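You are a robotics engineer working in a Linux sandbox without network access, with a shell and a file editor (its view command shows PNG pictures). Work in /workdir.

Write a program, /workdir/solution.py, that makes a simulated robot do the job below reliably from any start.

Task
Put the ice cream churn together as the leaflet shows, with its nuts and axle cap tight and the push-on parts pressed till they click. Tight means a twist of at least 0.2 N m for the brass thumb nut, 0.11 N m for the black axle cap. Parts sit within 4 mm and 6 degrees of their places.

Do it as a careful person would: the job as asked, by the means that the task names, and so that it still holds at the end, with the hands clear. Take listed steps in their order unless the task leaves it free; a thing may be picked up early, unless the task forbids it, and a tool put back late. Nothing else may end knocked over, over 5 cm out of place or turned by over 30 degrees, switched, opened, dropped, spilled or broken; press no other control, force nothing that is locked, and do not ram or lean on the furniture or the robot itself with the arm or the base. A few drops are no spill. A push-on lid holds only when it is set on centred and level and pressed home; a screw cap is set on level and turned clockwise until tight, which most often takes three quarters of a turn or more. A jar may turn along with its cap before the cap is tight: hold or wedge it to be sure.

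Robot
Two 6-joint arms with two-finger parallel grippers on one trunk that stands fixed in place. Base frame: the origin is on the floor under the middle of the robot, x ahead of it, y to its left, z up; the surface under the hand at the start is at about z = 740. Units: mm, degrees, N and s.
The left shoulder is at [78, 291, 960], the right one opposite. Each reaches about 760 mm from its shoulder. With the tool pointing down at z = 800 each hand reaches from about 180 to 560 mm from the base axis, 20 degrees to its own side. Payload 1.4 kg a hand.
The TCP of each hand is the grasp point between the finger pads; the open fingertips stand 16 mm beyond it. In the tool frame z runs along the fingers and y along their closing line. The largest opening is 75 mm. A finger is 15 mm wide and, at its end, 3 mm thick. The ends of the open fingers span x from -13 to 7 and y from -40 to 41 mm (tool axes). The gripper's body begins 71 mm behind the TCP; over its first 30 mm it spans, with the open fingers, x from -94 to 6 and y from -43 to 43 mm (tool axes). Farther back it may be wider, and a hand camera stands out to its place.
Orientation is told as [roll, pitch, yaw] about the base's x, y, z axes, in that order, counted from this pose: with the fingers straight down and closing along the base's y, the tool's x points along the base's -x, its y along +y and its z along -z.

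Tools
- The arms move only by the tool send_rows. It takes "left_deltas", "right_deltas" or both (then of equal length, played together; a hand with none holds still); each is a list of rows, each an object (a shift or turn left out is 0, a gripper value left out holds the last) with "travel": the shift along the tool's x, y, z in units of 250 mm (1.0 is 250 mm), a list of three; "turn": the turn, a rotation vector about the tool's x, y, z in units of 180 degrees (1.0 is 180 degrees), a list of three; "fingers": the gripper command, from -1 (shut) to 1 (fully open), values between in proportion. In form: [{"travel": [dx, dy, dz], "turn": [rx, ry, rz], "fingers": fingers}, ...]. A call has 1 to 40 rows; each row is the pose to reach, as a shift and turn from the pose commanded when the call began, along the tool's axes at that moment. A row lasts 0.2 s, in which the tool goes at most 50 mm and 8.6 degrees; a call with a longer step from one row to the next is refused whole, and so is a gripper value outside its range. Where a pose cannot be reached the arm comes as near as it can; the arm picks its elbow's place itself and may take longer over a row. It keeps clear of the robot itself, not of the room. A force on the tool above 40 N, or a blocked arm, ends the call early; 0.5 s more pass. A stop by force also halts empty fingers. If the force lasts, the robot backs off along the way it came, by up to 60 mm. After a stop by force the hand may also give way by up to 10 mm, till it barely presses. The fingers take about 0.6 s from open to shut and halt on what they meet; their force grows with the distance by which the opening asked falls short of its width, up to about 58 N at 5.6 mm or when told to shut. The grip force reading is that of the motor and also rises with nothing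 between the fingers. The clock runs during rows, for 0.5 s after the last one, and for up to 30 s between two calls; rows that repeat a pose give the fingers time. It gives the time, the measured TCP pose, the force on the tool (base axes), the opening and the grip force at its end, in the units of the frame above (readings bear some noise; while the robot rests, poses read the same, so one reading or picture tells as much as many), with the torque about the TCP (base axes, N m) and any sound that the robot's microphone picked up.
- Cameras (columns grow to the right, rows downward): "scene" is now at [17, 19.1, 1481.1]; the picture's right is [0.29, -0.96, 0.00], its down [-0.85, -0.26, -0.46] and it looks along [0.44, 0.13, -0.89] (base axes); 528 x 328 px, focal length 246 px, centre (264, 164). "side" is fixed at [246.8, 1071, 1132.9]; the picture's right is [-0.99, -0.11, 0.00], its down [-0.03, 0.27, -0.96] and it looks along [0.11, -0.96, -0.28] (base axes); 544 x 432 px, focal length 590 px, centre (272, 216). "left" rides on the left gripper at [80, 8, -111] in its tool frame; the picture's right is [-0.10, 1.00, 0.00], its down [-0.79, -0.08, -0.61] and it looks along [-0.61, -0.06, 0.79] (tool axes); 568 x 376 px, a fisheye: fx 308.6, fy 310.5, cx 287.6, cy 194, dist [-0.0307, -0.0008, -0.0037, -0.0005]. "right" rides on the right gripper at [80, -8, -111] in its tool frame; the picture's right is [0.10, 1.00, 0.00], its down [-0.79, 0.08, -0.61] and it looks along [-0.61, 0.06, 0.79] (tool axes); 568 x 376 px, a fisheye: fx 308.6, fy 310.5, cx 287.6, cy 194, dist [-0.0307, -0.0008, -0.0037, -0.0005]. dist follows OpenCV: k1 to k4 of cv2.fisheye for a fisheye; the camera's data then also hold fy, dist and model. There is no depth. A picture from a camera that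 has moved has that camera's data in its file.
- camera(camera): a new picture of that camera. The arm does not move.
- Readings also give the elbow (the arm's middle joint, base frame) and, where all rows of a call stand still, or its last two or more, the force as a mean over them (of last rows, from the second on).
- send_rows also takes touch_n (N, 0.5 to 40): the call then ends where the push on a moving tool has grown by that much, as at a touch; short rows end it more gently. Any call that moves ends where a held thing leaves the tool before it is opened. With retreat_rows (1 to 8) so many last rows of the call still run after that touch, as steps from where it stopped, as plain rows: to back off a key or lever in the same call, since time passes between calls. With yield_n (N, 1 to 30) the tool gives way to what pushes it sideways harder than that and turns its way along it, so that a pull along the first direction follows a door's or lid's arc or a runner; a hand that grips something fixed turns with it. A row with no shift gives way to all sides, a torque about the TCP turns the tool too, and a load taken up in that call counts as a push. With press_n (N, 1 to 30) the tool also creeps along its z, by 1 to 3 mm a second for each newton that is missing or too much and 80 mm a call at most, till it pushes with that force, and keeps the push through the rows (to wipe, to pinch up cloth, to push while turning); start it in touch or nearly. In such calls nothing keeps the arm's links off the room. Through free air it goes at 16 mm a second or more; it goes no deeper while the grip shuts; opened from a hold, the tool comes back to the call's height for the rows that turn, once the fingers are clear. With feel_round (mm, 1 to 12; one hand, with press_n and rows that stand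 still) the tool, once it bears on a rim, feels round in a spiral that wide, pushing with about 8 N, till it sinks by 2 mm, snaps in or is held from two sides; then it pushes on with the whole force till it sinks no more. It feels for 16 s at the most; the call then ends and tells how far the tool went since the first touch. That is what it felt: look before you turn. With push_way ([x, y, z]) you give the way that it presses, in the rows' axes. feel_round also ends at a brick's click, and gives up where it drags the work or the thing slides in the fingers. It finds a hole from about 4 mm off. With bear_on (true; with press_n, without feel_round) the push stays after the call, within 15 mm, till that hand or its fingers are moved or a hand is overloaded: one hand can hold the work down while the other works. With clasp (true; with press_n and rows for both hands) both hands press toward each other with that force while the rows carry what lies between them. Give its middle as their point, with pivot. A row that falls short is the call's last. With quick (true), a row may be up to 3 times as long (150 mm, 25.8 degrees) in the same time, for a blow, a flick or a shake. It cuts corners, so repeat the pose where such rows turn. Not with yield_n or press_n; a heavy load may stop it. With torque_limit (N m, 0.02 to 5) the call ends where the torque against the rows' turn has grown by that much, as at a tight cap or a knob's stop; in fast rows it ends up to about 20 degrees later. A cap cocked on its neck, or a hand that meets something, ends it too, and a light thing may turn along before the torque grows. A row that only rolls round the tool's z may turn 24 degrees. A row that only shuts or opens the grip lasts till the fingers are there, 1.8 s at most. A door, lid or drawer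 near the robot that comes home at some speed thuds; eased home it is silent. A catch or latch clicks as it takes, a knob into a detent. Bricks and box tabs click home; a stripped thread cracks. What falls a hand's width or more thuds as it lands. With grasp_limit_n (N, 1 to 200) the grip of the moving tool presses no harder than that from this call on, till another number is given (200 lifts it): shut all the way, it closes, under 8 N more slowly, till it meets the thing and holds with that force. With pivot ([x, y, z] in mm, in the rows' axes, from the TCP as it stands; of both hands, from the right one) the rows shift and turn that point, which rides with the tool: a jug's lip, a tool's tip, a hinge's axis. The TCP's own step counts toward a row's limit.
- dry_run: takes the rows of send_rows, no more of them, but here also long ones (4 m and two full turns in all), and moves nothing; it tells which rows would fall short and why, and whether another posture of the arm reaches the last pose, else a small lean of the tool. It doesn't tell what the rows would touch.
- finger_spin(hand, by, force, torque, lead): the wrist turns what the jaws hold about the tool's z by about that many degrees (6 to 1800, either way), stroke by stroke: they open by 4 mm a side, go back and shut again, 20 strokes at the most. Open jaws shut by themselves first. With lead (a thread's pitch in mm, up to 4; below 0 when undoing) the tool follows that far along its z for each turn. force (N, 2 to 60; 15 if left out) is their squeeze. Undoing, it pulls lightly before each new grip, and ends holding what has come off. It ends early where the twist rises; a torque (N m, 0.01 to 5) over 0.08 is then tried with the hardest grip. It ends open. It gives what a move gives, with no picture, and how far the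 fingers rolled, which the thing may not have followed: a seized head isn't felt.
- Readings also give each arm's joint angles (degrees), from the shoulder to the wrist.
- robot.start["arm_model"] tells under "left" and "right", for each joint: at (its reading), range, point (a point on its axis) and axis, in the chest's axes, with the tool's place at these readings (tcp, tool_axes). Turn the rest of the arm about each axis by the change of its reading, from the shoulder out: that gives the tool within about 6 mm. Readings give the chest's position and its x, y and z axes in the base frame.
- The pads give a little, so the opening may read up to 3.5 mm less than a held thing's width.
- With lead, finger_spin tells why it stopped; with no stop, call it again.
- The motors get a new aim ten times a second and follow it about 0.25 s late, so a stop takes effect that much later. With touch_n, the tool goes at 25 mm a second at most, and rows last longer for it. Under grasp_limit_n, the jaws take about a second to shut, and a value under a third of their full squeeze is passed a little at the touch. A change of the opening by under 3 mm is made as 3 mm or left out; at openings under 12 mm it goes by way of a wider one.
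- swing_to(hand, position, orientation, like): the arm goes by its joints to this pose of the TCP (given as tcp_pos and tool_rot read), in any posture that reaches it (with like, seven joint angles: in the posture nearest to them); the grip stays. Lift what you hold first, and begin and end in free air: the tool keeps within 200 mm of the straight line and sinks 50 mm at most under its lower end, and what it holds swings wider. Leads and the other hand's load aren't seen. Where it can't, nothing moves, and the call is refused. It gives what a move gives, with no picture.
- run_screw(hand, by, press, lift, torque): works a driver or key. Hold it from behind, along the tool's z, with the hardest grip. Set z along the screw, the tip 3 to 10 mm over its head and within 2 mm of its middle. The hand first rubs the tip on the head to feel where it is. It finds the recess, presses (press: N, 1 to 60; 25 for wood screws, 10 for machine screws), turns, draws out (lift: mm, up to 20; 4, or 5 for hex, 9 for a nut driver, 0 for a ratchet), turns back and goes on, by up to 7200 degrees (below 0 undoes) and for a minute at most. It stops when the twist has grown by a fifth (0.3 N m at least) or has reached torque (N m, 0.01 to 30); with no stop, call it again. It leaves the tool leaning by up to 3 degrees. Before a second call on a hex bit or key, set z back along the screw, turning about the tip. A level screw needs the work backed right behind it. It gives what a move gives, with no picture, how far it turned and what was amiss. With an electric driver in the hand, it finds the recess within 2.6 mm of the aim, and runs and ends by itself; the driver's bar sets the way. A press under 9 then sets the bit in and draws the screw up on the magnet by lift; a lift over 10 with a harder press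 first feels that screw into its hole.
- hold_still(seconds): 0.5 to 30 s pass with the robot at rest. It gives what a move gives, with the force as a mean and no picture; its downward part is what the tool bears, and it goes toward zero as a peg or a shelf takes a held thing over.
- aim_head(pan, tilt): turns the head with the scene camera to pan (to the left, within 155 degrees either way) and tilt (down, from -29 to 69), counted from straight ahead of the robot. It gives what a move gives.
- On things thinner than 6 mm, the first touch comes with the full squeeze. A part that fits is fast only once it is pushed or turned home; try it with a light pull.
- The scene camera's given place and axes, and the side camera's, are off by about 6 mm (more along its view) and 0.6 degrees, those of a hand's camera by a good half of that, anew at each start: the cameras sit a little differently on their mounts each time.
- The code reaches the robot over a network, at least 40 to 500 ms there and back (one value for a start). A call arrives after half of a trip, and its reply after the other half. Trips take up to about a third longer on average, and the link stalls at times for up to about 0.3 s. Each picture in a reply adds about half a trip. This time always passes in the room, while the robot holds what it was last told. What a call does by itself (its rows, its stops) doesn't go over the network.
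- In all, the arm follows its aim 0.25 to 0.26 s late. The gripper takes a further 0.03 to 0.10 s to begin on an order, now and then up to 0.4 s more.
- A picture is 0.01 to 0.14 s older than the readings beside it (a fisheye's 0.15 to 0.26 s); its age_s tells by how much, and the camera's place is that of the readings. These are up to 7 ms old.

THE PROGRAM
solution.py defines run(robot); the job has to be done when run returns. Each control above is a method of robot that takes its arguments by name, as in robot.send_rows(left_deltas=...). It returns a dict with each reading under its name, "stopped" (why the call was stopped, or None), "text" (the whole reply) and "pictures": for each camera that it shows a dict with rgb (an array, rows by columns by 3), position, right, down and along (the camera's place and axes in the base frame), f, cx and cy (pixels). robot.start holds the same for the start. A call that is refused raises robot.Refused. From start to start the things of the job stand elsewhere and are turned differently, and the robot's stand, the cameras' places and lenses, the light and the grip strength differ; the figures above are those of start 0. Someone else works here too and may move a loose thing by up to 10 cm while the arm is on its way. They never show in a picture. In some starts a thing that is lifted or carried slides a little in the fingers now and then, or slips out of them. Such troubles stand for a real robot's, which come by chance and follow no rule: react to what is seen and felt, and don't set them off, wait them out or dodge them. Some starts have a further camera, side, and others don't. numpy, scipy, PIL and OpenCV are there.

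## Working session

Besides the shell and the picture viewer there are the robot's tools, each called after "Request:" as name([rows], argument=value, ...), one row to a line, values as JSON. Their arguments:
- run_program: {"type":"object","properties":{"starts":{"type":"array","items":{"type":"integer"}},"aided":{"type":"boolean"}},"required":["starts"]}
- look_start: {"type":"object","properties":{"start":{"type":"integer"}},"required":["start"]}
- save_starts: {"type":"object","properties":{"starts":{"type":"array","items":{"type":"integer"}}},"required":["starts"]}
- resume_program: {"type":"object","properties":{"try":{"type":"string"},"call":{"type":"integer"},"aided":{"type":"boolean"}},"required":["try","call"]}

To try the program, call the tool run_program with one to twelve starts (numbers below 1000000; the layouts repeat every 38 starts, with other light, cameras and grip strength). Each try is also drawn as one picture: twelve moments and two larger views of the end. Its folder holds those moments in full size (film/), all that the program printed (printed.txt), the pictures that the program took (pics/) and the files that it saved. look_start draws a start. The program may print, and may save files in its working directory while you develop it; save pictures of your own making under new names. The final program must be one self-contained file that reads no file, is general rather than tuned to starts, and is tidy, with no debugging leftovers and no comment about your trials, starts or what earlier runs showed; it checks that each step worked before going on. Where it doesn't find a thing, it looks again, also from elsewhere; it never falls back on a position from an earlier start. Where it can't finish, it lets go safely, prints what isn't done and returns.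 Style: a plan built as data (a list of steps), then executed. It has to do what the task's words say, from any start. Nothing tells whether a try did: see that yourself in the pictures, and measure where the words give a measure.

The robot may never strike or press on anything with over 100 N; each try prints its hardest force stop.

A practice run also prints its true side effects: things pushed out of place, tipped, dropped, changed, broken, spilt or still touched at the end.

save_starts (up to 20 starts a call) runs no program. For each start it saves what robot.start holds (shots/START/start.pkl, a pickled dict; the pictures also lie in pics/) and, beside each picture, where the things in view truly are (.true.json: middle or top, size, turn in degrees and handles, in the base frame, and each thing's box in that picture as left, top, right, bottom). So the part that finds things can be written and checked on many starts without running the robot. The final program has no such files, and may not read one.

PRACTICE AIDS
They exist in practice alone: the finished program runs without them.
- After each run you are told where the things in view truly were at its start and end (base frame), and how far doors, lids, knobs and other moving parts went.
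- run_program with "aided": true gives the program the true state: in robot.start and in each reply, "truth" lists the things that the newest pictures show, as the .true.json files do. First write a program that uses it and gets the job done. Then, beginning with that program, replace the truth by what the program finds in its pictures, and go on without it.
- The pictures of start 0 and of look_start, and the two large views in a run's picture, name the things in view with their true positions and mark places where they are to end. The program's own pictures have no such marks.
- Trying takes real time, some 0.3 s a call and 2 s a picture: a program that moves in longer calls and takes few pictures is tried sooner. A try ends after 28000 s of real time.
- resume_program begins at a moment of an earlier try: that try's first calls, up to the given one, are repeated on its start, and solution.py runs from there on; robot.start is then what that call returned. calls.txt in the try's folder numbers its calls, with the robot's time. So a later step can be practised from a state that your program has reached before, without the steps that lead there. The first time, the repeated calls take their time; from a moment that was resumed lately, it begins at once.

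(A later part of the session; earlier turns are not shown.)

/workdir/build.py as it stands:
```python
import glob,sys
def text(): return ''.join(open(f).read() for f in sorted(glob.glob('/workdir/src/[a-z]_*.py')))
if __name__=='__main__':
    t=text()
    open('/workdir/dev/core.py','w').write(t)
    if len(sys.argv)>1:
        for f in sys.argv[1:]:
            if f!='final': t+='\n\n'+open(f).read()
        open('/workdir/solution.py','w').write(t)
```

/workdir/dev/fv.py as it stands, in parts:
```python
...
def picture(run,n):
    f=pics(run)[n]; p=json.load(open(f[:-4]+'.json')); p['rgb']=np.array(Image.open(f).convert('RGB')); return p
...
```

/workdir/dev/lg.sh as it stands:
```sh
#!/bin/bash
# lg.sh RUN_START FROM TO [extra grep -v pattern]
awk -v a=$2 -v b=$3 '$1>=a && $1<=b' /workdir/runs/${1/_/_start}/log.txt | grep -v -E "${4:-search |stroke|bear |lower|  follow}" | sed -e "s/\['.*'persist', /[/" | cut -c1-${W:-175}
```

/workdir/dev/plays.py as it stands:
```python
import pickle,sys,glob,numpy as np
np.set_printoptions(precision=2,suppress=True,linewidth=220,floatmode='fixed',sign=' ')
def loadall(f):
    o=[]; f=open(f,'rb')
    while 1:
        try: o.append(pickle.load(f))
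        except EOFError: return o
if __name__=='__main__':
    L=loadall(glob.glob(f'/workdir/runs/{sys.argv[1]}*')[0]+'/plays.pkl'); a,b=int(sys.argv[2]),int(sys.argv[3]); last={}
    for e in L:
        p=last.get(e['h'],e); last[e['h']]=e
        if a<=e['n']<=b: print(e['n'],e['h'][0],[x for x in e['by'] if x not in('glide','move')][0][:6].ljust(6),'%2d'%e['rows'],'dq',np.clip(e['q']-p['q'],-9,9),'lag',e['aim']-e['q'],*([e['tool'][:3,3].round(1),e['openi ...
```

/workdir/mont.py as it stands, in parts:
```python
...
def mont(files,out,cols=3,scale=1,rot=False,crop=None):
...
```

```bash
cd /workdir && cat src/f_find.py src/e_fit.py
```

```text
# ---------------------------------------------------------------- finding things

# Ranges of hue, saturation and lightness, from the logarithms of red / green, blue / green and green.
GREEN = (-185, -125), (0.2, 9), (0, 9)
WOOD = (-100, -15), (0.11, 9), (0, 9)
PAPER = (-200, 160), (0, 0.11), (4.9, 9)
GLARE = (-200, 160), (0, 0.11), (5.35, 9)
TINTS = {"pail": GREEN, "can": None, "dasher": None, "lid": None, "bridge": GREEN,
         "large gear": ((-92, -76), (0.5, 9), (0, 9)), "crank": GREEN, "nut": ((-86, -64), (0.5, 9), (0, 9)),
         "small gear": ((-64, -36), (0.65, 9), (0, 9)), "grip": ((-22, 15), (0.45, 9), (0, 9)),
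         "cap": ((-200, 160), (0, 0.4), (0, 4.3)), "cover": None}
# By how many degrees each part can be turned about its axis and look the same.
PERIODS = {"pail": 180, "can": 1, "dasher": 90, "lid": 1, "bridge": 360, "large gear": 360 / 23, "crank": 360,
           "nut": 1, "small gear": 360 / 13, "grip": 1, "cap": 1, "cover": 360}
SPINNING = ("dasher", "small gear", "large gear", "crank")
UPRIGHT, LYING = RESTS = rx([0, 90])
GOOD_MATCH = 0.17


def tinted(rgb, tint):
    red, green, blue = np.moveaxis(np.log(rgb + np.float32(6)), -1, 0)
    hue = (np.degrees(np.arctan2(blue - green, red - green)) + 200) % 360 - 200
    values = hue, np.hypot(red - green, blue - green), green
    return np.all([(low <= value) & (value <= high) for value, (low, high) in zip(values, tint)], 0)


def tint_share(views, points, tint, farthest=600):
    """For each point, the share of the views that show it in this tint."""
    hits, count = np.zeros((2,) + points.shape[:-1], np.float32)
    for view in views:
        p = apply(np.float32(inv(view.camera)), np.float32(points))
        near = (norm(p) < farthest) & (p[..., 2] > 0.45 * norm(p))
        pixels = view.project(p[near])
        seen = sample(view.clear, pixels)
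        hits[near] += seen * tinted(sample(view.smooth, pixels), tint)
        count[near] += seen
    return hits / (count + 0.3)


@cache
def sketch(kind, direction):
    """A few of a part's edges as they show from one direction."""
    shape = SHAPES[kind]
    way = unit(np.array(np.unravel_index(direction, (5, 5, 5))) - 1.97)
    edges = shape.outline(shape.centre + 350 * way)
    edges = edges if edges.size else shape.edges.transpose(1, 0, 2)
    return np.float32(edges[:, np.int32(np.arange(64) * 0.618034 % 1 * edges.shape[1])])


def agreement(view, placed, points, directions):
    """How many edge points lie along the picture's edges at each placing, and how many are in sight."""
    pixels = view.project(apply(placed, points))
    u, v = np.moveaxis(view.project(apply(placed, points + directions)) - pixels, -1, 0)
    straight, slanted, seen = np.moveaxis(sample(view.grain, pixels / 2 - 0.25), -1, 0)
    return (((u * u - v * v) * straight + 2 * u * v * slanted) / (u * u + v * v + 1e-6)).sum(1), seen.sum(1)


def edge_score(views, kind, poses):
    """How well the pictures' edges run along those of a part at each of the poses."""
    shape, tally = SHAPES[kind], np.zeros((2, len(poses)))
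    for view in views:
        middle = apply(inv(view.camera), apply(poses, shape.centre))
        near = np.flatnonzero((norm(middle) < 450 + 2 * shape.radius) & (middle[:, 2] > 0.55 * norm(middle)))
        if len(near):
            placed = np.float32(inv(view.camera) @ poses[near])
            ways = np.int32(np.round(2 * unit(origin(inv(placed)) - shape.centre))) + 2
            keys, which = np.unique(ways @ [25, 5, 1], return_inverse=True)
            tally[:, near] += agreement(view, placed, *np.stack([sketch(kind, key) for key in keys], 1)[:, which])
    return tally[0] / (tally[1] + 64)


def likely_moves(view, things, others, spread, frame=np.eye(4)):
    """Small moves of the things before the camera that lay their edges on the picture's. They are drawn
    with a spread in a frame that is given in the camera's; the first one leaves all as it is."""
    edges = [(thing.seen_from(view), *thing.visible(view, others)) for thing in things]
    edges = np.concatenate([[apply(placed, points), rotate(placed, ways)] for placed, points, ways in edges], 1)
    edges = edges[:, sample(view.clear, view.project(edges[0])) > 0]
    edges, best, rng = np.float32(edges[:, ::edges.shape[1] // 160 + 1]), np.zeros((1, 6)), np.random.default_rng(2)
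    for size in (1, 0.5, 0.25, 0.12):
        tries = (best[:, None] + size * rng.normal(0, spread, (len(best), 600 // len(best), 6))).reshape(-1, 6)
        hits, count = agreement(view, np.float32(frame @ twist(tries) @ inv(frame)), *edges)
        best = tries[np.argsort(0.002 * norm(tries / spread) ** 2 - hits / (count + 20))[:6]]
    return frame @ twist([0 * best[0], best[0]]) @ inv(frame)


def respin(views, thing, others):
    """Turns a part about its axis till its edges lie best on those in the views."""
    spins = rz(wrap(np.arange(0, PERIODS[thing.kind], 1.5), PERIODS[thing.kind]))
    hits = sum(agreement(view, thing.seen_from(view) @ spins, *thing.visible(view, others))[0] for view in views)
    thing.pose = thing.pose @ spins[hits.argmax()]


def lock_on(view, things, others):
    """Finds where a view was truly taken, from things whose places are known. Returns how well they match."""
    start, found, view.scatter = view.nudge, [], 3 * View.SCATTER
    for thing in things:
        thing.expect(thing.pose, FIXED)
    for move in likely_moves(view, things, others, 2 * view.scatter):
        view.nudge = start - untwist(move)
        view.place()
        adjust([view], things, (3, 2, 1.5), others)
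        found.append((np.average([t.match for t in things], weights=[t.sightings + 1 for t in things]), view.nudge))
    match, view.nudge = max(found, key=lambda pair: pair[0])
    view.place()
    return match


def best_apart(poses, scores, count, gap):
    """The best poses that differ from each other by the gap (mm, on a 30 mm lever)."""
    marks, scores, chosen = apply(poses, 30 * np.eye(3)).reshape(-1, 9), scores.copy(), []
    for _ in range(count):
        chosen.append(scores.argmax())
        scores[norm(marks - marks[chosen[-1]]) < gap * 1.7] -= 9
    return poses[chosen]


class Chart:
    """What some views show of a patch of the table, as seen from straight above, level by level."""

    CELL, STOREY, MARGIN = 3.0, 8.0, 50

    def __init__(self, views, low, high):
        self.views, self.levels = views, {}
        x, y = np.meshgrid(*[np.arange(a, b, self.CELL, np.float32) for a, b in zip(low[:2], high[:2])])
        self.spots = np.stack([x, y, 0 * x], -1)

    def padded(self, layer):
        return np.pad(cv2.GaussianBlur(layer, (0, 0), 0.7), self.MARGIN)

    def shifted(self, layer, by):
        column, row = np.int32(np.round(by[:2] / self.CELL)) + self.MARGIN
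        return layer[row:row + self.spots.shape[0], column:column + self.spots.shape[1]]

    def edges(self, z):
        level = round((z - TABLE - 4) / self.STOREY) * self.STOREY + TABLE + 4
        if level not in self.levels:
            total = 0
            for view in self.views:
                p = apply(np.float32(inv(view.camera) @ at(z=level)), self.spots)
                pixels = view.project(p)
                clear = sample(view.clear, pixels) * (norm(p) < 600)
                total = total + grain(sample(view.smooth, pixels) // 2, cv2.erode(clear, None))
            self.levels[level] = [self.padded(total[..., i] / (total[..., 2] + 1.5)) for i in (0, 1)]
        return self.levels[level]

    def guesses(self, kind, rest, known):
        """Poses in which a part that rests this way up may well stand."""
        shape = SHAPES[kind]
        rest = rest @ pose(-shape.centre)
        rest = at(z=TABLE + 6 - apply(rest, shape.hull)[:, 2].min()) @ rest
        points, directions = sketch(kind, np.int32(np.round(2 * rest[2, :3]) + 2) @ [25, 5, 1])
        core = apply(rest, shape.core[:24])
        colour = self.padded(tint_share(self.views, self.spots + np.median(core[:, 2]) * UP, TINTS[kind])) if TINTS[kind] else None
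        poses, scores = [], []
        for spin in rz(np.arange(0, PERIODS[kind] if rest[2, 2] ** 2 > 0.5 else 360, 7.5)):
            score = 0
            for p, (u, v, _) in zip(apply(spin @ rest, points[:40]), rotate(spin @ rest, directions)):
                straight, slanted = (self.shifted(layer, p) for layer in self.edges(p[2]))
                score = score + straight * np.float32((u * u - v * v) / 40) + slanted * np.float32(u * v / 20)
            if colour is not None:
                for p in apply(spin, core):
                    score = score + self.shifted(colour, p) * np.float32(0.5 / len(core))
                for p in apply(rz(np.arange(0, 360, 30)), (shape.radius + 8) * X):
                    score = score - self.shifted(colour, p) * np.float32(0.5 / 12)
            peaks = (score >= cv2.dilate(score, np.ones((5, 5)))) & (score > 0.3 * score.max())
            poses.append(pose(self.spots[peaks]) @ spin @ rest)
            scores.append(score[peaks])
        poses, scores = np.concatenate(poses), np.concatenate(scores)
        best = np.argsort(-scores)[:3000]
        for other in known:
            best = best[other.distance(apply(poses[best], shape.centre)) > 12]
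        return best_apart(poses[best], scores[best], 12, 10) if len(best) else poses[:0]


def search(chart, kind, known, rest, hints=()):
    """The likeliest pose of a part on the chart, with its match."""
    shape, views, rng = SHAPES[kind], chart.views, np.random.default_rng(1)

    def colour(poses):
        return tint_share(views, apply(poses, shape.core[:20]), TINTS[kind]).mean(-1) if TINTS[kind] else 0.8

    def score(poses):
        askew = wrap(angle(axis(poses), UP), 90) / 45
        return (edge_score(views, kind, poses) + 0.15) * (colour(poses) + 0.2) * (1 - 0.4 * askew ** 2)

    poses = chart.guesses(kind, rest, known)
    if not len(poses):
        return Thing(kind, np.eye(4))
    tilt = min(10, 300 / shape.radius)
    for size, count in (1, 12), (0.8, 8), (0.6, 6), (0.45, 5), (0.3, 4), (0.2, 4):
        moves = rng.normal(size=(len(poses), 50, 6)) * [1.5, 1.5, 3, 10 if kind == "bridge" else tilt, tilt, tilt] * size
        moves[:, 0] = 0
        tries = poses[:, None] @ pose(shape.centre) @ twist(moves) @ pose(-shape.centre)
        scores = score(tries.reshape(-1, 4, 4)).reshape(len(poses), -1)
        elite = np.take_along_axis(moves, np.argsort(-scores)[:, :5, None], 1)
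        poses = poses @ pose(shape.centre) @ twist(np.average(elite, 1, [6, 3, 2, 1, 1])) @ pose(-shape.centre)
        poses = best_apart(poses, scores.max(1), count, 4)
    twins = [origin(other.pose) for other in known if other.kind == kind]
    hints = [hint for hint in hints if all(norm(origin(hint) - twin) > 12 for twin in twins)]
    found = [Thing(kind, place) for place in [*poses, *hints]]
    for thing in found:
        adjust(views, [thing], (4, 3, 2, 1.5), known, steady=True)
        thing.match *= (colour(thing.pose) + 0.2) * thing.sightings / (thing.sightings + 0.5 * len(shape.hull))
    return max(found, key=lambda thing: thing.match)


def find_again(chart, thing, known, need=GOOD_MATCH):
    """Looks for a loose part, which most likely rests the same way up as before. Tells whether it is there."""
    same, other = RESTS if thing.pose[2, 2] > 0.7 else RESTS[::-1]
    found = search(chart, thing.kind, known, same, [thing.pose, *thing.hints])
    if found.match < 1.5 * GOOD_MATCH:
        tipped = search(chart, thing.kind, known, other)
        found = tipped if tipped.match > 1.35 * max(found.match, need) else found
    if found.match > need:
        thing.pose = found.pose
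    return found.match > need


def find_leaflet(chart):
    """The leaflet shows on the table as a long pale strip with wood before it."""
    pale = np.subtract(*[tint_share(chart.views, chart.spots + (TABLE + 4) * UP, tint, 800) for tint in (PAPER, WOOD)])
    x, y, yaw = grid(np.arange(450, 950, 8), np.arange(-300, 500, 8), np.arange(-30, 31, 3))
    marks = [(dx, dy, np.sign(dx)) for dx in (-8, 8, -20, 20) for dy in range(-200, 201, 50)]
    marks += [(10, k * dy, weight) for k in (-1, 1) for dy, weight in ((203, 2), (222, -2), (240, -2), (270, -2))]
    start = x + 1j * y - complex(*chart.spots[0, 0, :2])
    score = sum(weight * sample(pale, ((start + complex(dx, dy) * 1j ** (yaw / 90)) / chart.CELL)[:, None].view(float))
                for dx, dy, weight in marks)
    best = score.argmax()
    return Thing("leaflet", at(x[best], y[best], TABLE) @ rz(yaw[best]))


def bare_table(chart):
    """For each cell of the chart, how far it is from the boards and from the table's edge."""
    wood, glare = (tint_share(chart.views, chart.spots + TABLE * UP, tint) for tint in (WOOD, GLARE))
    bare = np.uint8(cv2.blur(wood + glare, (3, 3)) > 0.35)
    bare = cv2.morphologyEx(bare, cv2.MORPH_OPEN, np.ones((23, 23)))
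    bare = cv2.morphologyEx(bare, cv2.MORPH_CLOSE, np.ones((29, 29)))
    return chart.CELL * cv2.distanceTransform(np.pad(bare * (wood.mean(0) > 0.25), 1), cv2.DIST_L2, 5)[1:-1, 1:-1]


# ---------------------------------------------------------------- fitting shapes to pictures

# How far a thing may be off where it is expected: shifts along and turns about x, y and z.
LOOSE = (8, 8, 5, 5, 5, 30)
SEATED = (2, 2, 0.7, 0.3, 0.3, 2)
IN_HAND = (1.5, 0.3, 1.5, 1.5, 3, 2)
FIXED = (0.01,) * 6


def carry(t):
    """Matrix that tells a small shift and turn of the frame `t` in the frame around it."""
    r = t[:3, :3]
    return np.block([[r, np.radians(np.cross(origin(t), r.T).T)], [0 * r, r]])


def edge_offsets(view, pixels, normals, reach):
    """How far from each pixel the picture has an edge, along the normal, and how strong that is."""
    steps = np.arange(-reach - 1, reach + 1.01, 0.5)
    across = pixels[:, None] + steps[:, None] * normals[:, None]
    along = (normals[:, ::-1] * [-1.2, 1.2])[:, None]
    strips = sample(view.smooth, np.array([across - along, across, across + along])).astype(np.float32)
    rise = norm((strips[:, :, 2:] - strips[:, :, :-2]).mean(0))
    slant = norm(strips[2] - strips[0])[:, 2:-2] / 2.4
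    before, peak, after, steps = rise[:, :-2], rise[:, 1:-1], rise[:, 2:], steps[2:-2]
    merit = np.sqrt(peak) * np.exp(-1.4 * (steps / reach) ** 2) * ((peak > before) & (peak >= after) & (peak > 4 + slant))
    best = np.arange(len(pixels)), merit.argmax(1)
    shift = (before - after)[best] / np.minimum((before - 2 * peak + after)[best], -1e-6) / 4
    return np.where(merit[best] > 0, [steps[best[1]] + shift, peak[best]], 0)


def edge_terms(view, placed, points, directions, reach, masked=True):
    """For edge points of a thing that is `placed` in the camera's frame: how each moves with the
    thing, how far it is off the picture's edge (px), and how much it counts."""
    p = apply(placed, points)
    seen = sample(view.clear, view.project(p)) >= masked
    pixels = view.project(p[seen])
    slopes = (view.project(p[seen, None] + 0.01 * placed[:3, :3].T) - pixels[:, None]) / 0.01
    normals = unit((directions[seen, :, None] * slopes).sum(1))[:, ::-1] * [-1, 1]
    slopes = dot(slopes, normals[:, None])
    offsets, strength = edge_offsets(view, pixels, normals, reach)
    scale = 0.15 + 0.25 * reach
    weights = strength ** 2 / (strength ** 2 + 100) / (scale ** 2 + offsets ** 2)
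    return np.c_[slopes, np.radians(np.cross(points[seen], slopes))], offsets, weights


def calibrate_mount(arm, views):
    """Finds where the fingers truly stand before their camera."""
    points, directions = finger_shape(views[0].opening).edges.transpose(1, 0, 2)
    mount = arm.calibration.mount
    for reach in (24, 16, 10, 6, 4, 2, 2, 1.5):
        terms = [edge_terms(view, inv(mount), points, directions, reach, masked=False) for view in views]
        slopes, offsets, weights = map(np.concatenate, zip(*terms))
        normal = slopes.T * weights @ slopes + np.diag([0, 0, 0, 50, 50, 50])
        mount = twist(-np.linalg.solve(normal, slopes.T * weights @ offsets)) @ mount
    arm.calibration = Calibration(arm.side, mount)
    return np.median(abs(offsets))


class Thing:
    """A part and its pose: in the room, or in the tool frame of the arm that holds it.

    A held part is seen from one side only; it looks `farther` from the camera than it is. `hints` are
    poses off the table at which it is also looked for. `step` is the step of the plan that fits it,
    `misses` how often that has failed, and `turned` how far it has been screwed on.
    """

    def __init__(self, kind, place):
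        self.kind, self.shape, self.pose, self.mounted = kind, SHAPES[kind], place, kind == "pail"
        self.holder, self.hold, self.farther, self.match, self.sightings = None, None, 0.0, 0.0, 0
        self.hints, self.step, self.misses, self.turned = [], None, 0, 0
        self.expect(place, LOOSE)

    @property
    def middle(self):
        return apply(self.pose, self.shape.centre)

    @property
    def ray(self):
        """The way from its holder's camera to a held part."""
        return unit(self.middle - origin(self.holder.calibration.mount))

    def expect(self, place, spread, frame=np.eye(4)):
        """Tells the fits where it should be, and how far it may stray in a frame that is fixed to it."""
        self.expected, self.spread, self.frame = place, np.array(spread, float), frame

    def expect_at_rest(self, spread):
        """Expects it flat on the table or on a board, if it nearly is."""
        up = self.pose[2, :3]
        flat = np.sign(up[2]) * UP if abs(up[2]) > 0.7 else unit(up * [1, 1, 0])
        place = self.pose @ pose(self.shape.centre, turn(np.degrees(np.cross(flat, up)))) @ pose(-self.shape.centre)
        foot = apply(place, self.shape.hull)[:, 2].min() if flat[2] < 1 else place[2, 3]
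        drop = min(TABLE - foot, BOARD - foot, key=abs)
        if angle(up, flat) * self.shape.radius < 100 and abs(drop) < 6:
            self.expect(at(z=drop) @ place, (8, 8, spread, spread, spread, 30), pose(rotation=place[:3, :3].T))
        else:
            self.expect(self.pose, LOOSE)

    def distance(self, points):
        return self.shape.distance(apply(inv(self.pose), points))

    def seen_from(self, view):
        if not self.holder:
            return inv(view.camera) @ self.pose
        return inv(view.arm.calibration.mount) @ pose(self.farther * self.ray) @ self.pose

    def visible(self, view, others):
        """Points and directions of its edges that the view may show."""
        placed = self.seen_from(view)
        middle = apply(placed, self.shape.centre)
        if self.holder not in (None, view.arm) or middle[2] + self.shape.radius < 0.55 * norm(middle) \
                or norm(middle) > 450 + 2 * self.shape.radius:
            return np.zeros((2, 0, 3))
        edges = self.shape.outline(origin(inv(placed)))
        for other in others:
            if other is not self and other.holder in (None, view.arm) and other.kind != "cover":
                there = other.seen_from(view)
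                centre = apply(there, other.shape.centre)
                if np.radians(angle(centre, middle)) < 1.2 * (other.shape.radius / norm(centre) + self.shape.radius / norm(middle)):
                    edges = edges[:, ~other.shape.hides(apply(inv(there) @ placed, edges[0]), origin(inv(there)))]
        return edges


def adjust(views, things, reaches, others=(), arms=(), steady=False):
    """Fits the things, and the calibration of `arms`, to the edges in the views. Each round looks
    for edges within its reach (px). Leaves in `match` the share of each thing's edges that were seen."""
    first_arm, first_view = 6 * len(things), 6 * len(things) + 18 * len(arms)
    size = first_view + 6 * len(views)
    for reach in reaches:
        normal, pull, tally = np.zeros((size, size)), np.zeros(size), np.zeros((len(things), 2))

        def add(rows, slopes, offsets, weights):
            normal[:] += rows.T @ (slopes.T * weights @ slopes) @ rows
            pull[:] += rows.T @ (slopes.T * weights @ offsets)

        for i, thing in enumerate(things):
            off = untwist(inv(thing.pose @ thing.frame) @ thing.expected @ thing.frame)
            add(np.eye(6, size, 6 * i), carry(inv(thing.frame)), off, 1 / (thing.spread ** 2 + off ** 2 / 6))
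        for i, arm in enumerate(arms):
            add(np.eye(18, size, first_arm + 18 * i), np.eye(18),
                Calibration.USUAL - arm.calibration.errors, Calibration.SPREAD ** -2)
        moves = np.concatenate([np.zeros((len(views), 6, first_arm)), *[camera_slopes(arm, views) for arm in arms],
                                np.eye(6 * len(views)).reshape(len(views), 6, -1)], -1)
        for j, view in enumerate(views):
            add(np.eye(6, size, first_view + 6 * j), np.eye(6), -view.nudge, view.scatter ** -2)
            for i, thing in enumerate(things):
                slopes, offsets, weights = edge_terms(view, thing.seen_from(view), *thing.visible(view, others), reach)
                if len(offsets):
                    rows = np.eye(6, size, 6 * i) - (0 if thing.holder else carry(inv(thing.seen_from(view))) @ moves[j])
                    add(rows, slopes, offsets, weights / (1 + len(offsets) / 150))
                    tally[i] += (weights * (0.15 + 0.25 * reach) ** 2).sum(), len(offsets)
        step, free = np.zeros(size), first_view if steady else size
        step[:free] = np.linalg.solve(normal[:free, :free], pull[:free])
        for thing, change, (hits, count) in zip(things, step[:first_arm].reshape(-1, 6), tally):
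            thing.pose, thing.match, thing.sightings = thing.pose @ twist(change), hits / (count + 10), count
        for arm, change in zip(arms, step[first_arm:first_view].reshape(-1, 18)):
            arm.calibration = arm.calibration.changed(change)
        for view, change in zip(views, step[first_view:].reshape(-1, 6)):
            if not steady:
                view.nudge = view.nudge + change
                view.place()
```

```bash
cd /workdir && dev/lg.sh 034_4 679 815 "stroke|bear |lower|  follow"; echo; dev/lg.sh 034_34 290 351
```

```text
 679  1264  churn 0.50 pail (430.6 101.2 815.8 y35 t0.2 m0.58) T(431 101 815 y35 t0) nut (356.8 49.8 888.3 y35 t0.1 m0.53) T(357 50 885 y128 t0)
 679  1264 == 6 small gear cpu 48
 679  1264  plan right cost 5.3 hold (0, 0, 7.6) tilt 35 direct
 686  1277    search small gear 0.44 [ 404. -215.  754.] 
 692  1284    search small gear 0.45 [ 404. -216.  755.] 
 692  1284  inspect small gear (404.2 -215.7 753.5 y20 t0.7 m0.60) T(406 -214 753 y95 t0)
 692  1284  survey again
 748  1365    search large gear 0.11 [419. -40. 761.] 
 748  1365    search large gear 0.22 [425. -37. 771.] lying
 748  1365    search crank 0.22 [598. -75. 762.] 
 748  1365    search crank 0.33 [605. -69. 763.] lying
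 748  1365    search grip 0.36 [ 739. -129.  749.] lying
 748  1365    search cap 0.63 [ 433. -190.  755.] 
 748  1365    search cover 0.35 [ 486. -116.  757.] 
 748  1365    True large gear (425.3 -36.7 770.8 y123 t106.0 m0.48) T(425 -34 762 y32 t130)
 748  1365    True crank (604.7 -69.0 762.8 y146 t67.7 m0.64) T(597 -79 758 y50 t117)
 748  1365    True grip (739.1 -128.6 749.0 y-116 t85.5 m0.56) T(736 -127 752 y-116 t88)
 748  1365    True cap (433.1 -190.1 755.2 y8 t3.7 m0.80) T(434 -189 756 y-129 t0)
 748  1365    True cover (486.1 -116.5 756.9 y-69 t1.4 m0.43) T(486 -115 757 y-69 t0)
 748  1365  plan right cost 5.4 hold (0, 0, 7.6) tilt 35 direct
 754  1384    search small gear 0.47 [ 405. -216.  754.] 
 754  1384  inspect small gear (405.0 -215.9 753.2 y20 t0.9 m0.60) T(406 -214 753 y95 t0)
 754  1384  plan right cost 5.4 hold (0, 0, 7.6) tilt 35 direct
 762  1398  hold small gear (404.9 -215.9 753.1 y20 t0.9 m0.61) T(410 -209 754 y97 t4) lock 0.57 off [-5.31 -3.17  2.13] 22.1
 764  1400  picked [-0.6  0.2  5.2 -0.2  1.5 -2.5] far 1.1 m 0.43
 764  1400 == fit small gear cpu 60
 766  1404  approach small gear (425.1 107.8 907.8 y52 t0.9 m0.51) T(426 108 909 y126 t6) drift [ 1.1 -1.2  1.   0.1 -0.  -0. ] q [ 34.  61.  37.  78.  57. 102.]
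 775  1425   poke aim [-0.  0.  0.] got [ -0.7  -2.2 -10.3  -0.5] tilt 2.3 m 0.49/0.62 T(429 102 889 y126 t8)
 779  1433       said ['heard: snap']
 779  1433  release small gear (428.2 100.6 882.2 y51 t3.0 m0.49) T(429 102 888 y124 t3)
 789  1451  churn 0.43 pail (429.3 100.8 816.0 y35 t0.4 m0.58) T(431 102 815 y35 t0) small gear (427.6 101.0 889.1 y50 t0.3 m0.47) T(429 101 887 y125 t0)
 789  1451 == 7 large gear cpu 61
 789  1451  plan none None
 795  1461    search large gear 0.13 [422. -34. 773.] lying
 795  1461    search large gear 0.10 [418. -39. 760.] 
 801  1468    search large gear 0.15 [423. -34. 767.] lying
 801  1468    search large gear 0.08 [424. -46. 760.] 
 807  1475    search large gear 0.20 [422. -35. 768.] lying
 807  1475    search large gear 0.08 [427. -48. 763.] 
 813  1482    search large gear 0.18 [424. -34. 767.] lying
 813  1482    search large gear 0.07 [423. -42. 754.] 
 813  1482  inspect large gear (424.6 -34.1 766.1 y134 t117.1 m0.24) T(425 -33 762 y30 t130)
 813  1482  plan none None
 813  1482  plan none None

 292   529  release bridge (379.4 1.1 894.3 y64 t0.3 m0.57) T(379 1 895 y64 t0)
 302   543  churn 0.56 pail (378.9 -1.1 815.1 y64 t0.2 m0.60) T(380 -1 815 y-116 t0) bridge (378.5 0.3 895.1 y64 t0.2 m0.53) T(379 1 895 y64 t0)
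 302   543 == 4 nut cpu 37
 302   543  plan right cost 2.8 hold (0, 0, 9) tilt 20 direct
 309   556  inspect nut (342.4 -201.8 756.4 y-1 t0.9 m0.54) T(343 -200 755 y147 t0)
 309   556  plan right cost 2.8 hold (0, 0, 9) tilt 20 direct
 318   575  hold nut (342.4 -201.7 756.5 y-1 t0.3 m0.56) T(344 -200 756 y148 t0) lock 0.52 off [-1.44  0.77  0.91] 25.3
 320   577  picked [-1.   0.1  1.1  0.1 -1.3 -0.1] far 1.9 m 0.55
 320   577 == fit nut cpu 37
 322   581  approach nut (422.0 76.4 911.9 y-41 t1.0 m0.57) T(423 76 911 y107 t1) drift [-0.2  0.6 -0.3  0.  -0.1 -0.2] q [ 46.  51.  43.  63.  81. -18.]
 331   598   poke aim [ 3.9 -0.   0. ] got [ 0.5  0.2 -5.6 -0.1] tilt 1.2 m 0.57/0.48 T(419 81 893 y107 t0)
 341   618   poke aim [-0.4 -0.2  0. ] got [ 0.5  0.1 -5.5  0. ] tilt 1.2 m 0.54/0.49 T(419 81 893 y108 t0)
 343   621 !! trouble a pose is out of reach ['run', 'entries', 'poke', 'settle', 'move', 'lead', 'glide']
 343   621  recover
 344   623 !! trouble the nut sits badly in the fingers ['recover', 'free_hands', 'set_aside', 'put_down', 'easiest']
 344   623 !! trouble the nut sits badly in the fingers ['recover', 'free_hands', 'set_aside', 'put_down', 'easiest']
 344   623 !! trouble there is no place for the nut ['recover', 'free_hands', 'set_aside']
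 344   623  recover
 345   624 !! trouble the nut sits badly in the fingers ['recover', 'free_hands', 'set_aside', 'put_down', 'easiest']
 345   624 !! trouble the nut sits badly in the fingers ['recover', 'free_hands', 'set_aside', 'put_down', 'easiest']
 345   624 !! trouble there is no place for the nut ['recover', 'free_hands', 'set_aside']
 345   624  recover
 346   625 !! trouble the nut sits badly in the fingers ['recover', 'free_hands', 'set_aside', 'put_down', 'easiest']
 346   625 !! trouble the nut sits badly in the fingers ['recover', 'free_hands', 'set_aside', 'put_down', 'easiest']
 346   625 !! trouble there is no place for the nut ['recover', 'free_hands', 'set_aside']
 346   625  recover
 347   626 !! trouble the nut sits badly in the fingers ['recover', 'free_hands', 'set_aside', 'put_down', 'easiest']
 347   626 !! trouble the nut sits badly in the fingers ['recover', 'free_hands', 'set_aside', 'put_down', 'easiest']
 347   626 !! trouble there is no place for the nut ['recover', 'free_hands', 'set_aside']
 347   626  recover
 348   627 !! trouble the nut sits badly in the fingers ['recover', 'free_hands', 'set_aside', 'put_down', 'easiest']
 348   627 !! trouble the nut sits badly in the fingers ['recover', 'free_hands', 'set_aside', 'put_down', 'easiest']
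 348   627 !! trouble there is no place for the nut ['recover', 'free_hands', 'set_aside']
 348   627 !! trouble the nut could not be fitted ['_run_module_as_main', '_run_code', '<module>', 'run', 'run', 'persist']
 349   628 !! trouble the nut sits badly in the fingers ['_run_code', '<module>', 'run', 'run', 'free_hands', 'set_aside', 'put_down', 'easiest']
 349   628 !! trouble the nut sits badly in the fingers ['_run_code', '<module>', 'run', 'run', 'free_hands', 'set_aside', 'put_down', 'easiest']
 349   628 !! trouble there is no place for the nut ['_run_module_as_main', '_run_code', '<module>', 'run', 'run', 'free_hands', 'set_aside']
 351   634 END cpu 38
```

```bash
cd /workdir && cat dev/trk.py; for k in 'blue gear board' 'yellow gear' 'green crank' 'orange gear' 'crank grip' 'cover' 'axle cap'; do echo $k; python3 dev/trk.py 034_start4 "$k" | head -8; done
```

```text
import pickle,sys,numpy as np
run,word=sys.argv[1],sys.argv[2]
f=open(f'/workdir/runs/{run}/fits.pkl','rb'); seen={}
try:
    while 1:
        e=pickle.load(f)
        for v in e['views']:
            L=[(t['centre'],t['yaw'],t['tilt']) for t in v['truth'] or [] if t['name'].endswith(word)]
            if L: seen[v['n']]=L
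except EOFError: pass
last=None
for n in sorted(seen):
    if str(seen[n])!=last: print(n,seen[n])
    last=str(seen[n])
print('last',n)
blue gear board
6 [([545.0, -126.0, 745.0], -77.0, 0)]
537 [([545.0, -127.0, 746.0], -76.0, 0)]
540 [([496.0, -79.0, 745.0], -69.0, 0)]
763 [([495.0, -79.0, 745.0], -70.0, 0)]
last 1075
yellow gear
4 [([526.0, -39.0, 762.0], 103.0, 0)]
537 [([526.0, -41.0, 762.0], 104.0, 0)]
540 [([425.0, -34.0, 762.0], 32.0, 130)]
763 [([425.0, -33.0, 762.0], 30.0, 130)]
last 1075
green crank
4 [([587.0, -68.0, 760.0], 13.0, 0)]
537 [([587.0, -69.0, 760.0], 14.0, 0)]
540 [([597.0, -79.0, 758.0], 50.0, 117)]
763 [([599.0, -75.0, 761.0], -33.0, 90)]
last 1075
orange gear
4 [([438.0, -250.0, 753.0], 85.0, 0)]
537 [([438.0, -249.0, 753.0], 88.0, 0)]
540 [([406.0, -214.0, 753.0], 95.0, 0)]
763 [([410.0, -209.0, 754.0], 97.0, 4)]
766 [([426.0, 108.0, 909.0], 126.0, 6)]
775 [([429.0, 102.0, 889.0], 126.0, 8)]
785 [([429.0, 101.0, 887.0], 125.0, 0)]
last 1075
crank grip
4 [([647.0, -10.0, 759.0], -45.0, 88)]
350 [([647.0, -11.0, 759.0], -45.0, 88)]
537 [([646.0, -11.0, 760.0], -45.0, 88)]
540 [([736.0, -126.0, 752.0], -116.0, 88)]
549 [([736.0, -127.0, 752.0], -116.0, 88)]
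last 1075
cover
4 [([530.0, -161.0, 757.0], -77.0, 0)]
537 [([531.0, -163.0, 757.0], -76.0, 0)]
540 [([486.0, -115.0, 757.0], -69.0, 0)]
last 1075
axle cap
4 [([447.0, -92.0, 756.0], -124.0, 0)]
537 [([447.0, -94.0, 756.0], -123.0, 0)]
540 [([434.0, -189.0, 756.0], -129.0, 0)]
763 [([433.0, -188.0, 756.0], -129.0, 0)]
last 1075
```

View /workdir/runs/034_start4/film.png

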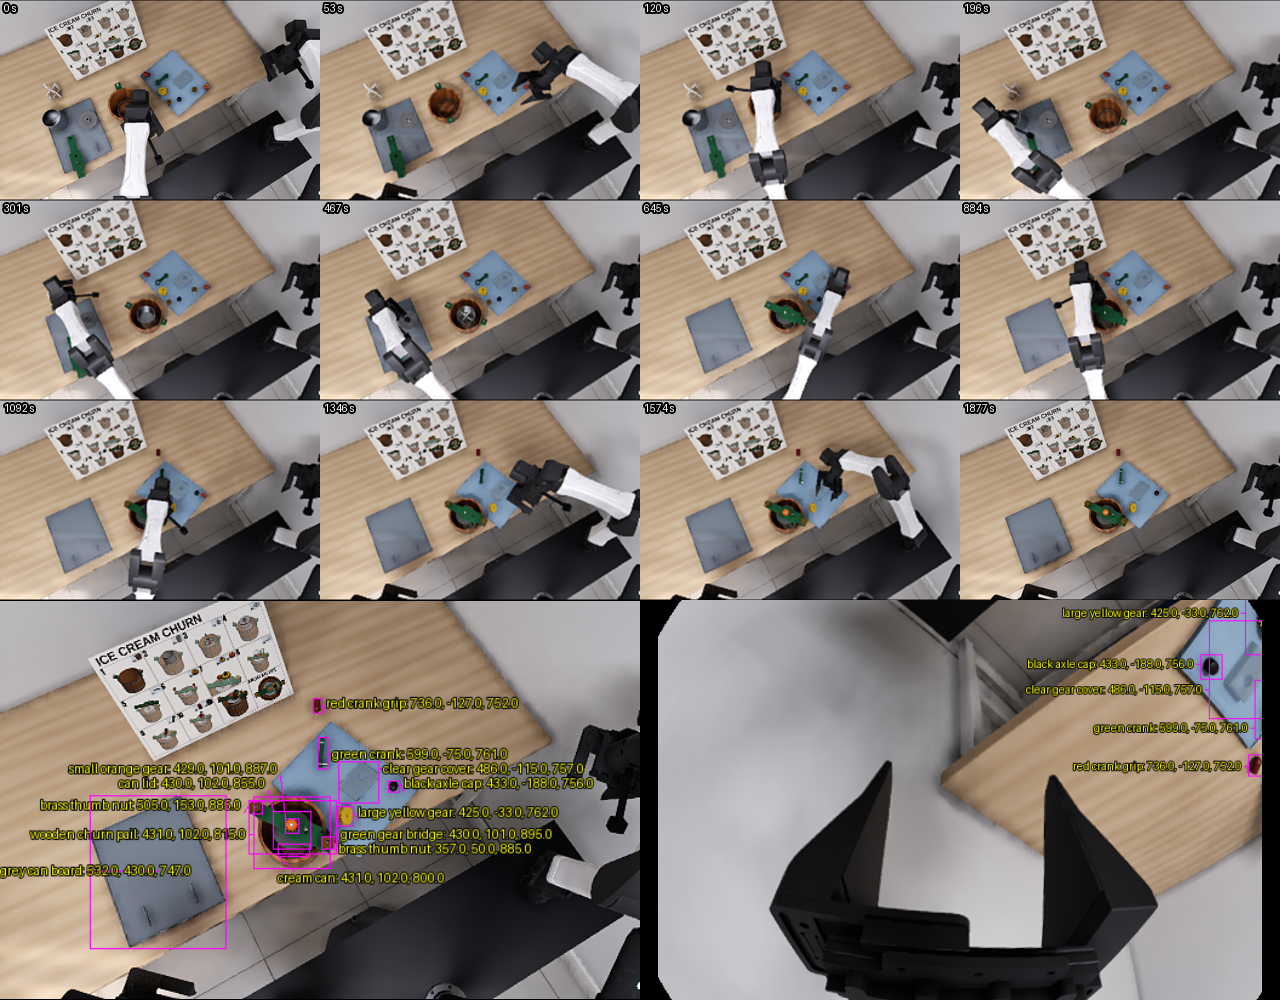

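```bash
cd /workdir && dev/lg.sh 034_4 521 550 "stroke|bear |lower"; python3 dev/plays.py 034_start4 528 541 v | cut -c1-220; ls runs/034_start4/pics | grep png | awk -F_ '$1>=525 && $1<=545' | tr '\n' ' '; sed -n 528,542p runs/034_start4/calls.txt | cut -c1-150; python3 dev/trk.py 032_start4 "blue gear board" | head; grep "==" runs/032_start4/log.txt | head -14
```

```text
 521   974  churn 0.46 pail (431.6 101.3 815.6 y35 t0.2 m0.50) T(432 102 815 y36 t0) nut (505.0 154.2 886.6 y36 t0.0 m0.59) T(505 155 885 y-118 t0)
 521   974 == 5 nut cpu 44
 521   974  plan left cost 2.3 hold (0, 0, 9) tilt 5 direct
 528   991    search nut 0.32 [459. -36. 756.] 
 528   991  inspect nut (458.8 -35.6 756.3 y3 t0.5 m0.39) T(458 -38 755 y131 t0)
 528   991  plan left cost 2.2 hold (0, 0, 9) tilt 5 direct
 536  1004  hold nut (458.5 -35.9 756.6 y3 t0.8 m0.39) T(456 -38 756 y133 t2) lock 0.34 off [ 0.68  1.5  -0.12] 25.9
 538  1007  picked [-1.1  0.3 -1.4 -0.3  0.7 -0. ] far 1.4 m 0.23
 538  1007 == fit nut cpu 45
 539  1010       said ['heard: thud']
 540  1010  approach nut (356.4 49.6 907.9 y5 t1.6 m0.31) T(356 50 904 y138 t1) drift [-2.5 -0.6 -0.2 -0.1 -0.2  0.3] q [ 47.  26.  87.  67.  93. -99.]
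 549  1027   poke aim [ 3.9 -0.   0. ] got [ 5.5 -1.7  0.5  0.3] tilt 1.2 m 0.37/0.51 T(364 51 898 y139 t2)
529 l open    2 dq [-0.05 -0.15  1.28 -0.73 -0.04 -0.16] lag [-0.31  0.96 -0.74  0.56 -0.34  0.07] [424.60 -51.10 799.40] 41.9
530 l lead    6 dq [-1.95 -0.19  2.02 -1.85  5.45 -9.00] lag [-0.33 -0.96  0.78 -0.71  0.50 -0.34] [454.10 -39.00 797.40] 41.9
532 l lead    7 dq [-0.66  2.52  1.80 -4.82 -0.63 -0.38] lag [-0.22  0.78  0.62 -0.46 -0.33 -0.12] [459.60 -36.20 767.40] 41.9
533 l lead   10 dq [ 0.01 -0.01  0.48 -0.58 -0.33  0.31] lag [-0.13  0.00  0.14  0.10 -0.34  0.14] [458.70 -36.60 765.20] 41.9
534 l lead    4 dq [ 0.03 -0.05  0.13 -0.10  0.09 -0.08] lag [-0.14  0.04 -0.24  0.49 -0.04 -0.04] [458.70 -36.60 765.20] 41.9
535 l lead    4 dq [-0.10  0.12 -0.37  0.46 -0.05  0.01] lag [-0.01 -0.13 -0.37  0.45  0.11 -0.12] [458.90 -35.70 765.60] 41.9
536 l shut    6 dq [ 0.10  0.16 -0.43  1.26  0.12 -1.95] lag [-0.12 -0.29  0.06 -0.81 -0.01  1.82] [457.00 -35.10 765.90] 25.9
538 l lead    8 dq [-0.17 -1.97 -3.63  6.26 -0.75 -1.64] lag [-0.28 -2.32 -1.57  2.37  1.27  1.14] [456.00 -36.20 797.60] 25.6
539 l lead   12 dq [ 1.44 -9.00  9.00 -0.71  0.55  6.99] lag [-0.11 -0.31  0.40 -0.53  0.53  0.20] [ 359.80   51.50  915.90] 25.3
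541 l lead    4 dq [ 0.21 -0.44  1.01 -1.61  0.84  0.07] lag [ 0.18 -1.05  0.85 -0.89  0.77  0.40] [ 359.40   49.80  915.30] 25.3
528 991.1 s camera
529 992.6 s send_rows
530 994.4 s send_rows
531 994.5 s camera
532 996.5 s send_rows
533 999.1 s send_rows
534 1000.5 s send_rows
535 1001.9 s send_rows
536 1004.3 s send_rows
537 1004.4 s camera
538 1006.7 s send_rows
539 1009.7 s send_rows
540 1009.8 s camera
541 1011.4 s send_rows
542 1014.0 s send_rows
6 [([545.0, -126.0, 745.0], -77.0, 0)]
541 [([545.0, -126.0, 746.0], -77.0, 0)]
544 [([502.0, -75.0, 745.0], -67.0, 0)]
716 [([503.0, -76.0, 745.0], -67.0, 0)]
last 1475
  49    77 == 0 can cpu 25
 101   196 == 0 can cpu 27
 117   221 == fit can cpu 28
 157   299 == 1 dasher cpu 30
 199   382 == fit dasher cpu 34
 235   449 == 2 lid cpu 36
 251   474 == fit lid cpu 37
 295   585 == 3 bridge cpu 40
 310   609 == fit bridge cpu 41
 339   662 == 4 nut cpu 44
 361   701 == fit nut cpu 45
 525  1006 == 5 nut cpu 51
 542  1036 == fit nut cpu 52
 688  1293 == 6 small gear cpu 57
```

```bash
cd /workdir && ls runs/034_start4/pics | head -6; cat mont.py; cat dev/offh.py; grep -c camera runs/034_start4/calls.txt; cat dev/fv.py | head -40
```

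```text
000_left.json
000_left.png
000_right.json
000_right.png
000_scene.json
000_scene.png
import sys
from PIL import Image, ImageDraw
def mont(files,out,cols=3,scale=1,rot=False,crop=None):
    ims=[Image.open(f).convert('RGB') if isinstance(f,str) else Image.fromarray(f) for f in files]
    if crop: ims=[i.crop(crop) for i in ims]
    if rot: ims=[i.rotate(180) for i in ims]
    ims=[i.resize((int(i.width*scale),int(i.height*scale)),Image.LANCZOS) for i in ims]
    W=max(i.width for i in ims);H=max(i.height for i in ims)
    m=Image.new('RGB',(W*min(cols,len(ims)),H*((len(ims)+cols-1)//cols)))
    for i,im in enumerate(ims):
        m.paste(im,((i%cols)*W,(i//cols)*H))
        if isinstance(files[i],str): ImageDraw.Draw(m).text(((i%cols)*W+3,(i//cols)*H+3),files[i].split('/')[-1],fill=(255,0,255))
    m.save(out)
if __name__=='__main__':
    import argparse
    p=argparse.ArgumentParser(); p.add_argument('f',nargs='+'); p.add_argument('-c',type=int,default=3); p.add_argument('-s',type=float,default=1); p.add_argument('-r',action='store_true'); p.add_argument('-o',default='v/a.png'); p.add_argument('-k',default=None)
    a=p.parse_args(); mont(a.f,a.o,a.c,a.s,a.r,tuple(map(int,a.k.split(','))) if a.k else None)
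import os; os.environ["OPENBLAS_NUM_THREADS"]="1"
import sys; sys.path.insert(0,'/workdir'); sys.path.insert(0,'/workdir/dev')
from build import text
OFFLINE=1
exec(text()); exec(open('/workdir/dev/hooks.py').read())
from mont import mont
import glob
def dots(v,uv,box=None,k=2.5,col=(255,0,255),gamma=1,im=None):
    l,t,r,b=box or (0,0,568,376)
    if im is None: im=cv2.resize((255*(v.rgb[t:b,l:r]/255)**gamma).astype(np.uint8),None,fx=k,fy=k,interpolation=cv2.INTER_CUBIC)
    for p in (uv-[l,t]+.5)*k-.5: cv2.circle(im,tuple((p*16).round().astype(int)),10,col,-1,cv2.LINE_AA,4)
    return im
def crop(v,th,T,size=300,show=True,pad=1.25,gamma=.7):
    pl=th.seen_from(v); c=apply(pl,th.shape.centre); r=int(np.clip(310*th.shape.radius*pad/norm(c),10,180)); u=np.clip(v.project(c).round().astype(int),[r,r],[568-r,376-r])
    uv=[v.project(apply(t.seen_from(v),t.shape.outline(origin(inv(t.seen_from(v))))[0])) for t in T if t.holder in(None,v.arm)] if show else []
    return dots(v,np.concatenate(uv+[np.zeros((0,2))]),(u[0]-r,u[1]-r,u[0]+r,u[1]+r),size/2/r,gamma=gamma)
303
"""python3 dev/fv.py RUN call [call...] : whole-picture overlays of the last fit that used that view"""
from offh import *
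from plays import loadall
import json
from PIL import Image
class A: drift=np.eye(4)
def rundir(r): return glob.glob(f'/workdir/runs/{r}*')[0] if '_' not in r else f'/workdir/runs/{r.replace("_","_start")}'
@cache
def pics(run):
    d=rundir(run); calls=[int(l.split()[0]) for l in open(d+'/calls.txt') if l.split()[-1]=='camera']
    fs=sorted([f for f in glob.glob(d+'/pics/*.png') if not os.path.basename(f).startswith('000_')],key=lambda f:int(os.path.basename(f).split('_')[0]))
    return dict(zip(calls[::-1],fs[::-1]))
@cache
def fitsof(run): return loadall(rundir(run)+'/fits.pkl')
def picture(run,n):
    f=pics(run)[n]; p=json.load(open(f[:-4]+'.json')); p['rgb']=np.array(Image.open(f).convert('RGB')); return p
def getfit(run,f):
    arms={}; V=[]
    for v in f['views']:
        if v['n'] not in pics(run): continue
        a=arms.setdefault(v['h'],A()); a.name=v['h']; a.side=SIDES[a.name]; a.calibration=Calibration(a.side,*v['cal']); a.q=v['q']; a.swing=v['swing']; a.opening=v['opening']
        w=View(a,picture(run,v['n'])); w.nudge=v['nudge']; w.place(); w.truth=v['truth']; w.n=v['n']; V.append(w)
    T=[]
    for t in f['things']:
        th=Thing(t['kind'],t['pose']); th.holder=t['holder'] and arms.get(t['holder'],A()); th.fit=t['fit']; th.match=t['match']; th.farther=t.get('farther',0); th.expect(*t['prior']); T.append(th)
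    return V,T
def lastfit(run,n,by=None): return [f for f in fitsof(run) if f['views'][-1]['n']==n and by in (None,f['by'])][-1]
def overlay(v,T,k=1.4,box=None,gamma=.75):
    uv=[v.project(apply(t.seen_from(v),t.shape.outline(origin(inv(t.seen_from(v))))[0])) for t in T if t.holder in(None,v.arm)]
    return dots(v,np.concatenate(uv+[np.zeros((0,2))]),box,k,gamma=gamma)
if __name__=='__main__':
    ims=[]
    for a in sys.argv[1:]:
        if '_' in a: run=a; continue
        V,T=getfit(run,lastfit(run,int(a))); v=V[-1]
        T2=[t for t in T if t.fit or t.holder]
        print(a,[(t.kind,round(t.match,2),t.visible(v,T).shape[1]) for t in T2])
        ims.append(overlay(v,T2))
    mont(ims,'/workdir/v/a.png',2)
```

```bash
cd /workdir/dev && cat > pv.py <<'E'
"""python3 dev/pv.py RUN call [call...] : plain pictures"""
from fv import *
ims=[]
for a in sys.argv[1:]:
    if '_' in a: run=a; continue
    im=(255*(picture(run,int(a))['rgb']/255)**.75).astype(np.uint8); cv2.putText(im,a,(5,20),0,.6,(255,0,255),2); ims.append(im)
mont(ims,'/workdir/v/a.png',2 if len(ims)<5 else 3)
E
python3 pv.py 034_4 526 528 531 537
```

```text
(no output)
```

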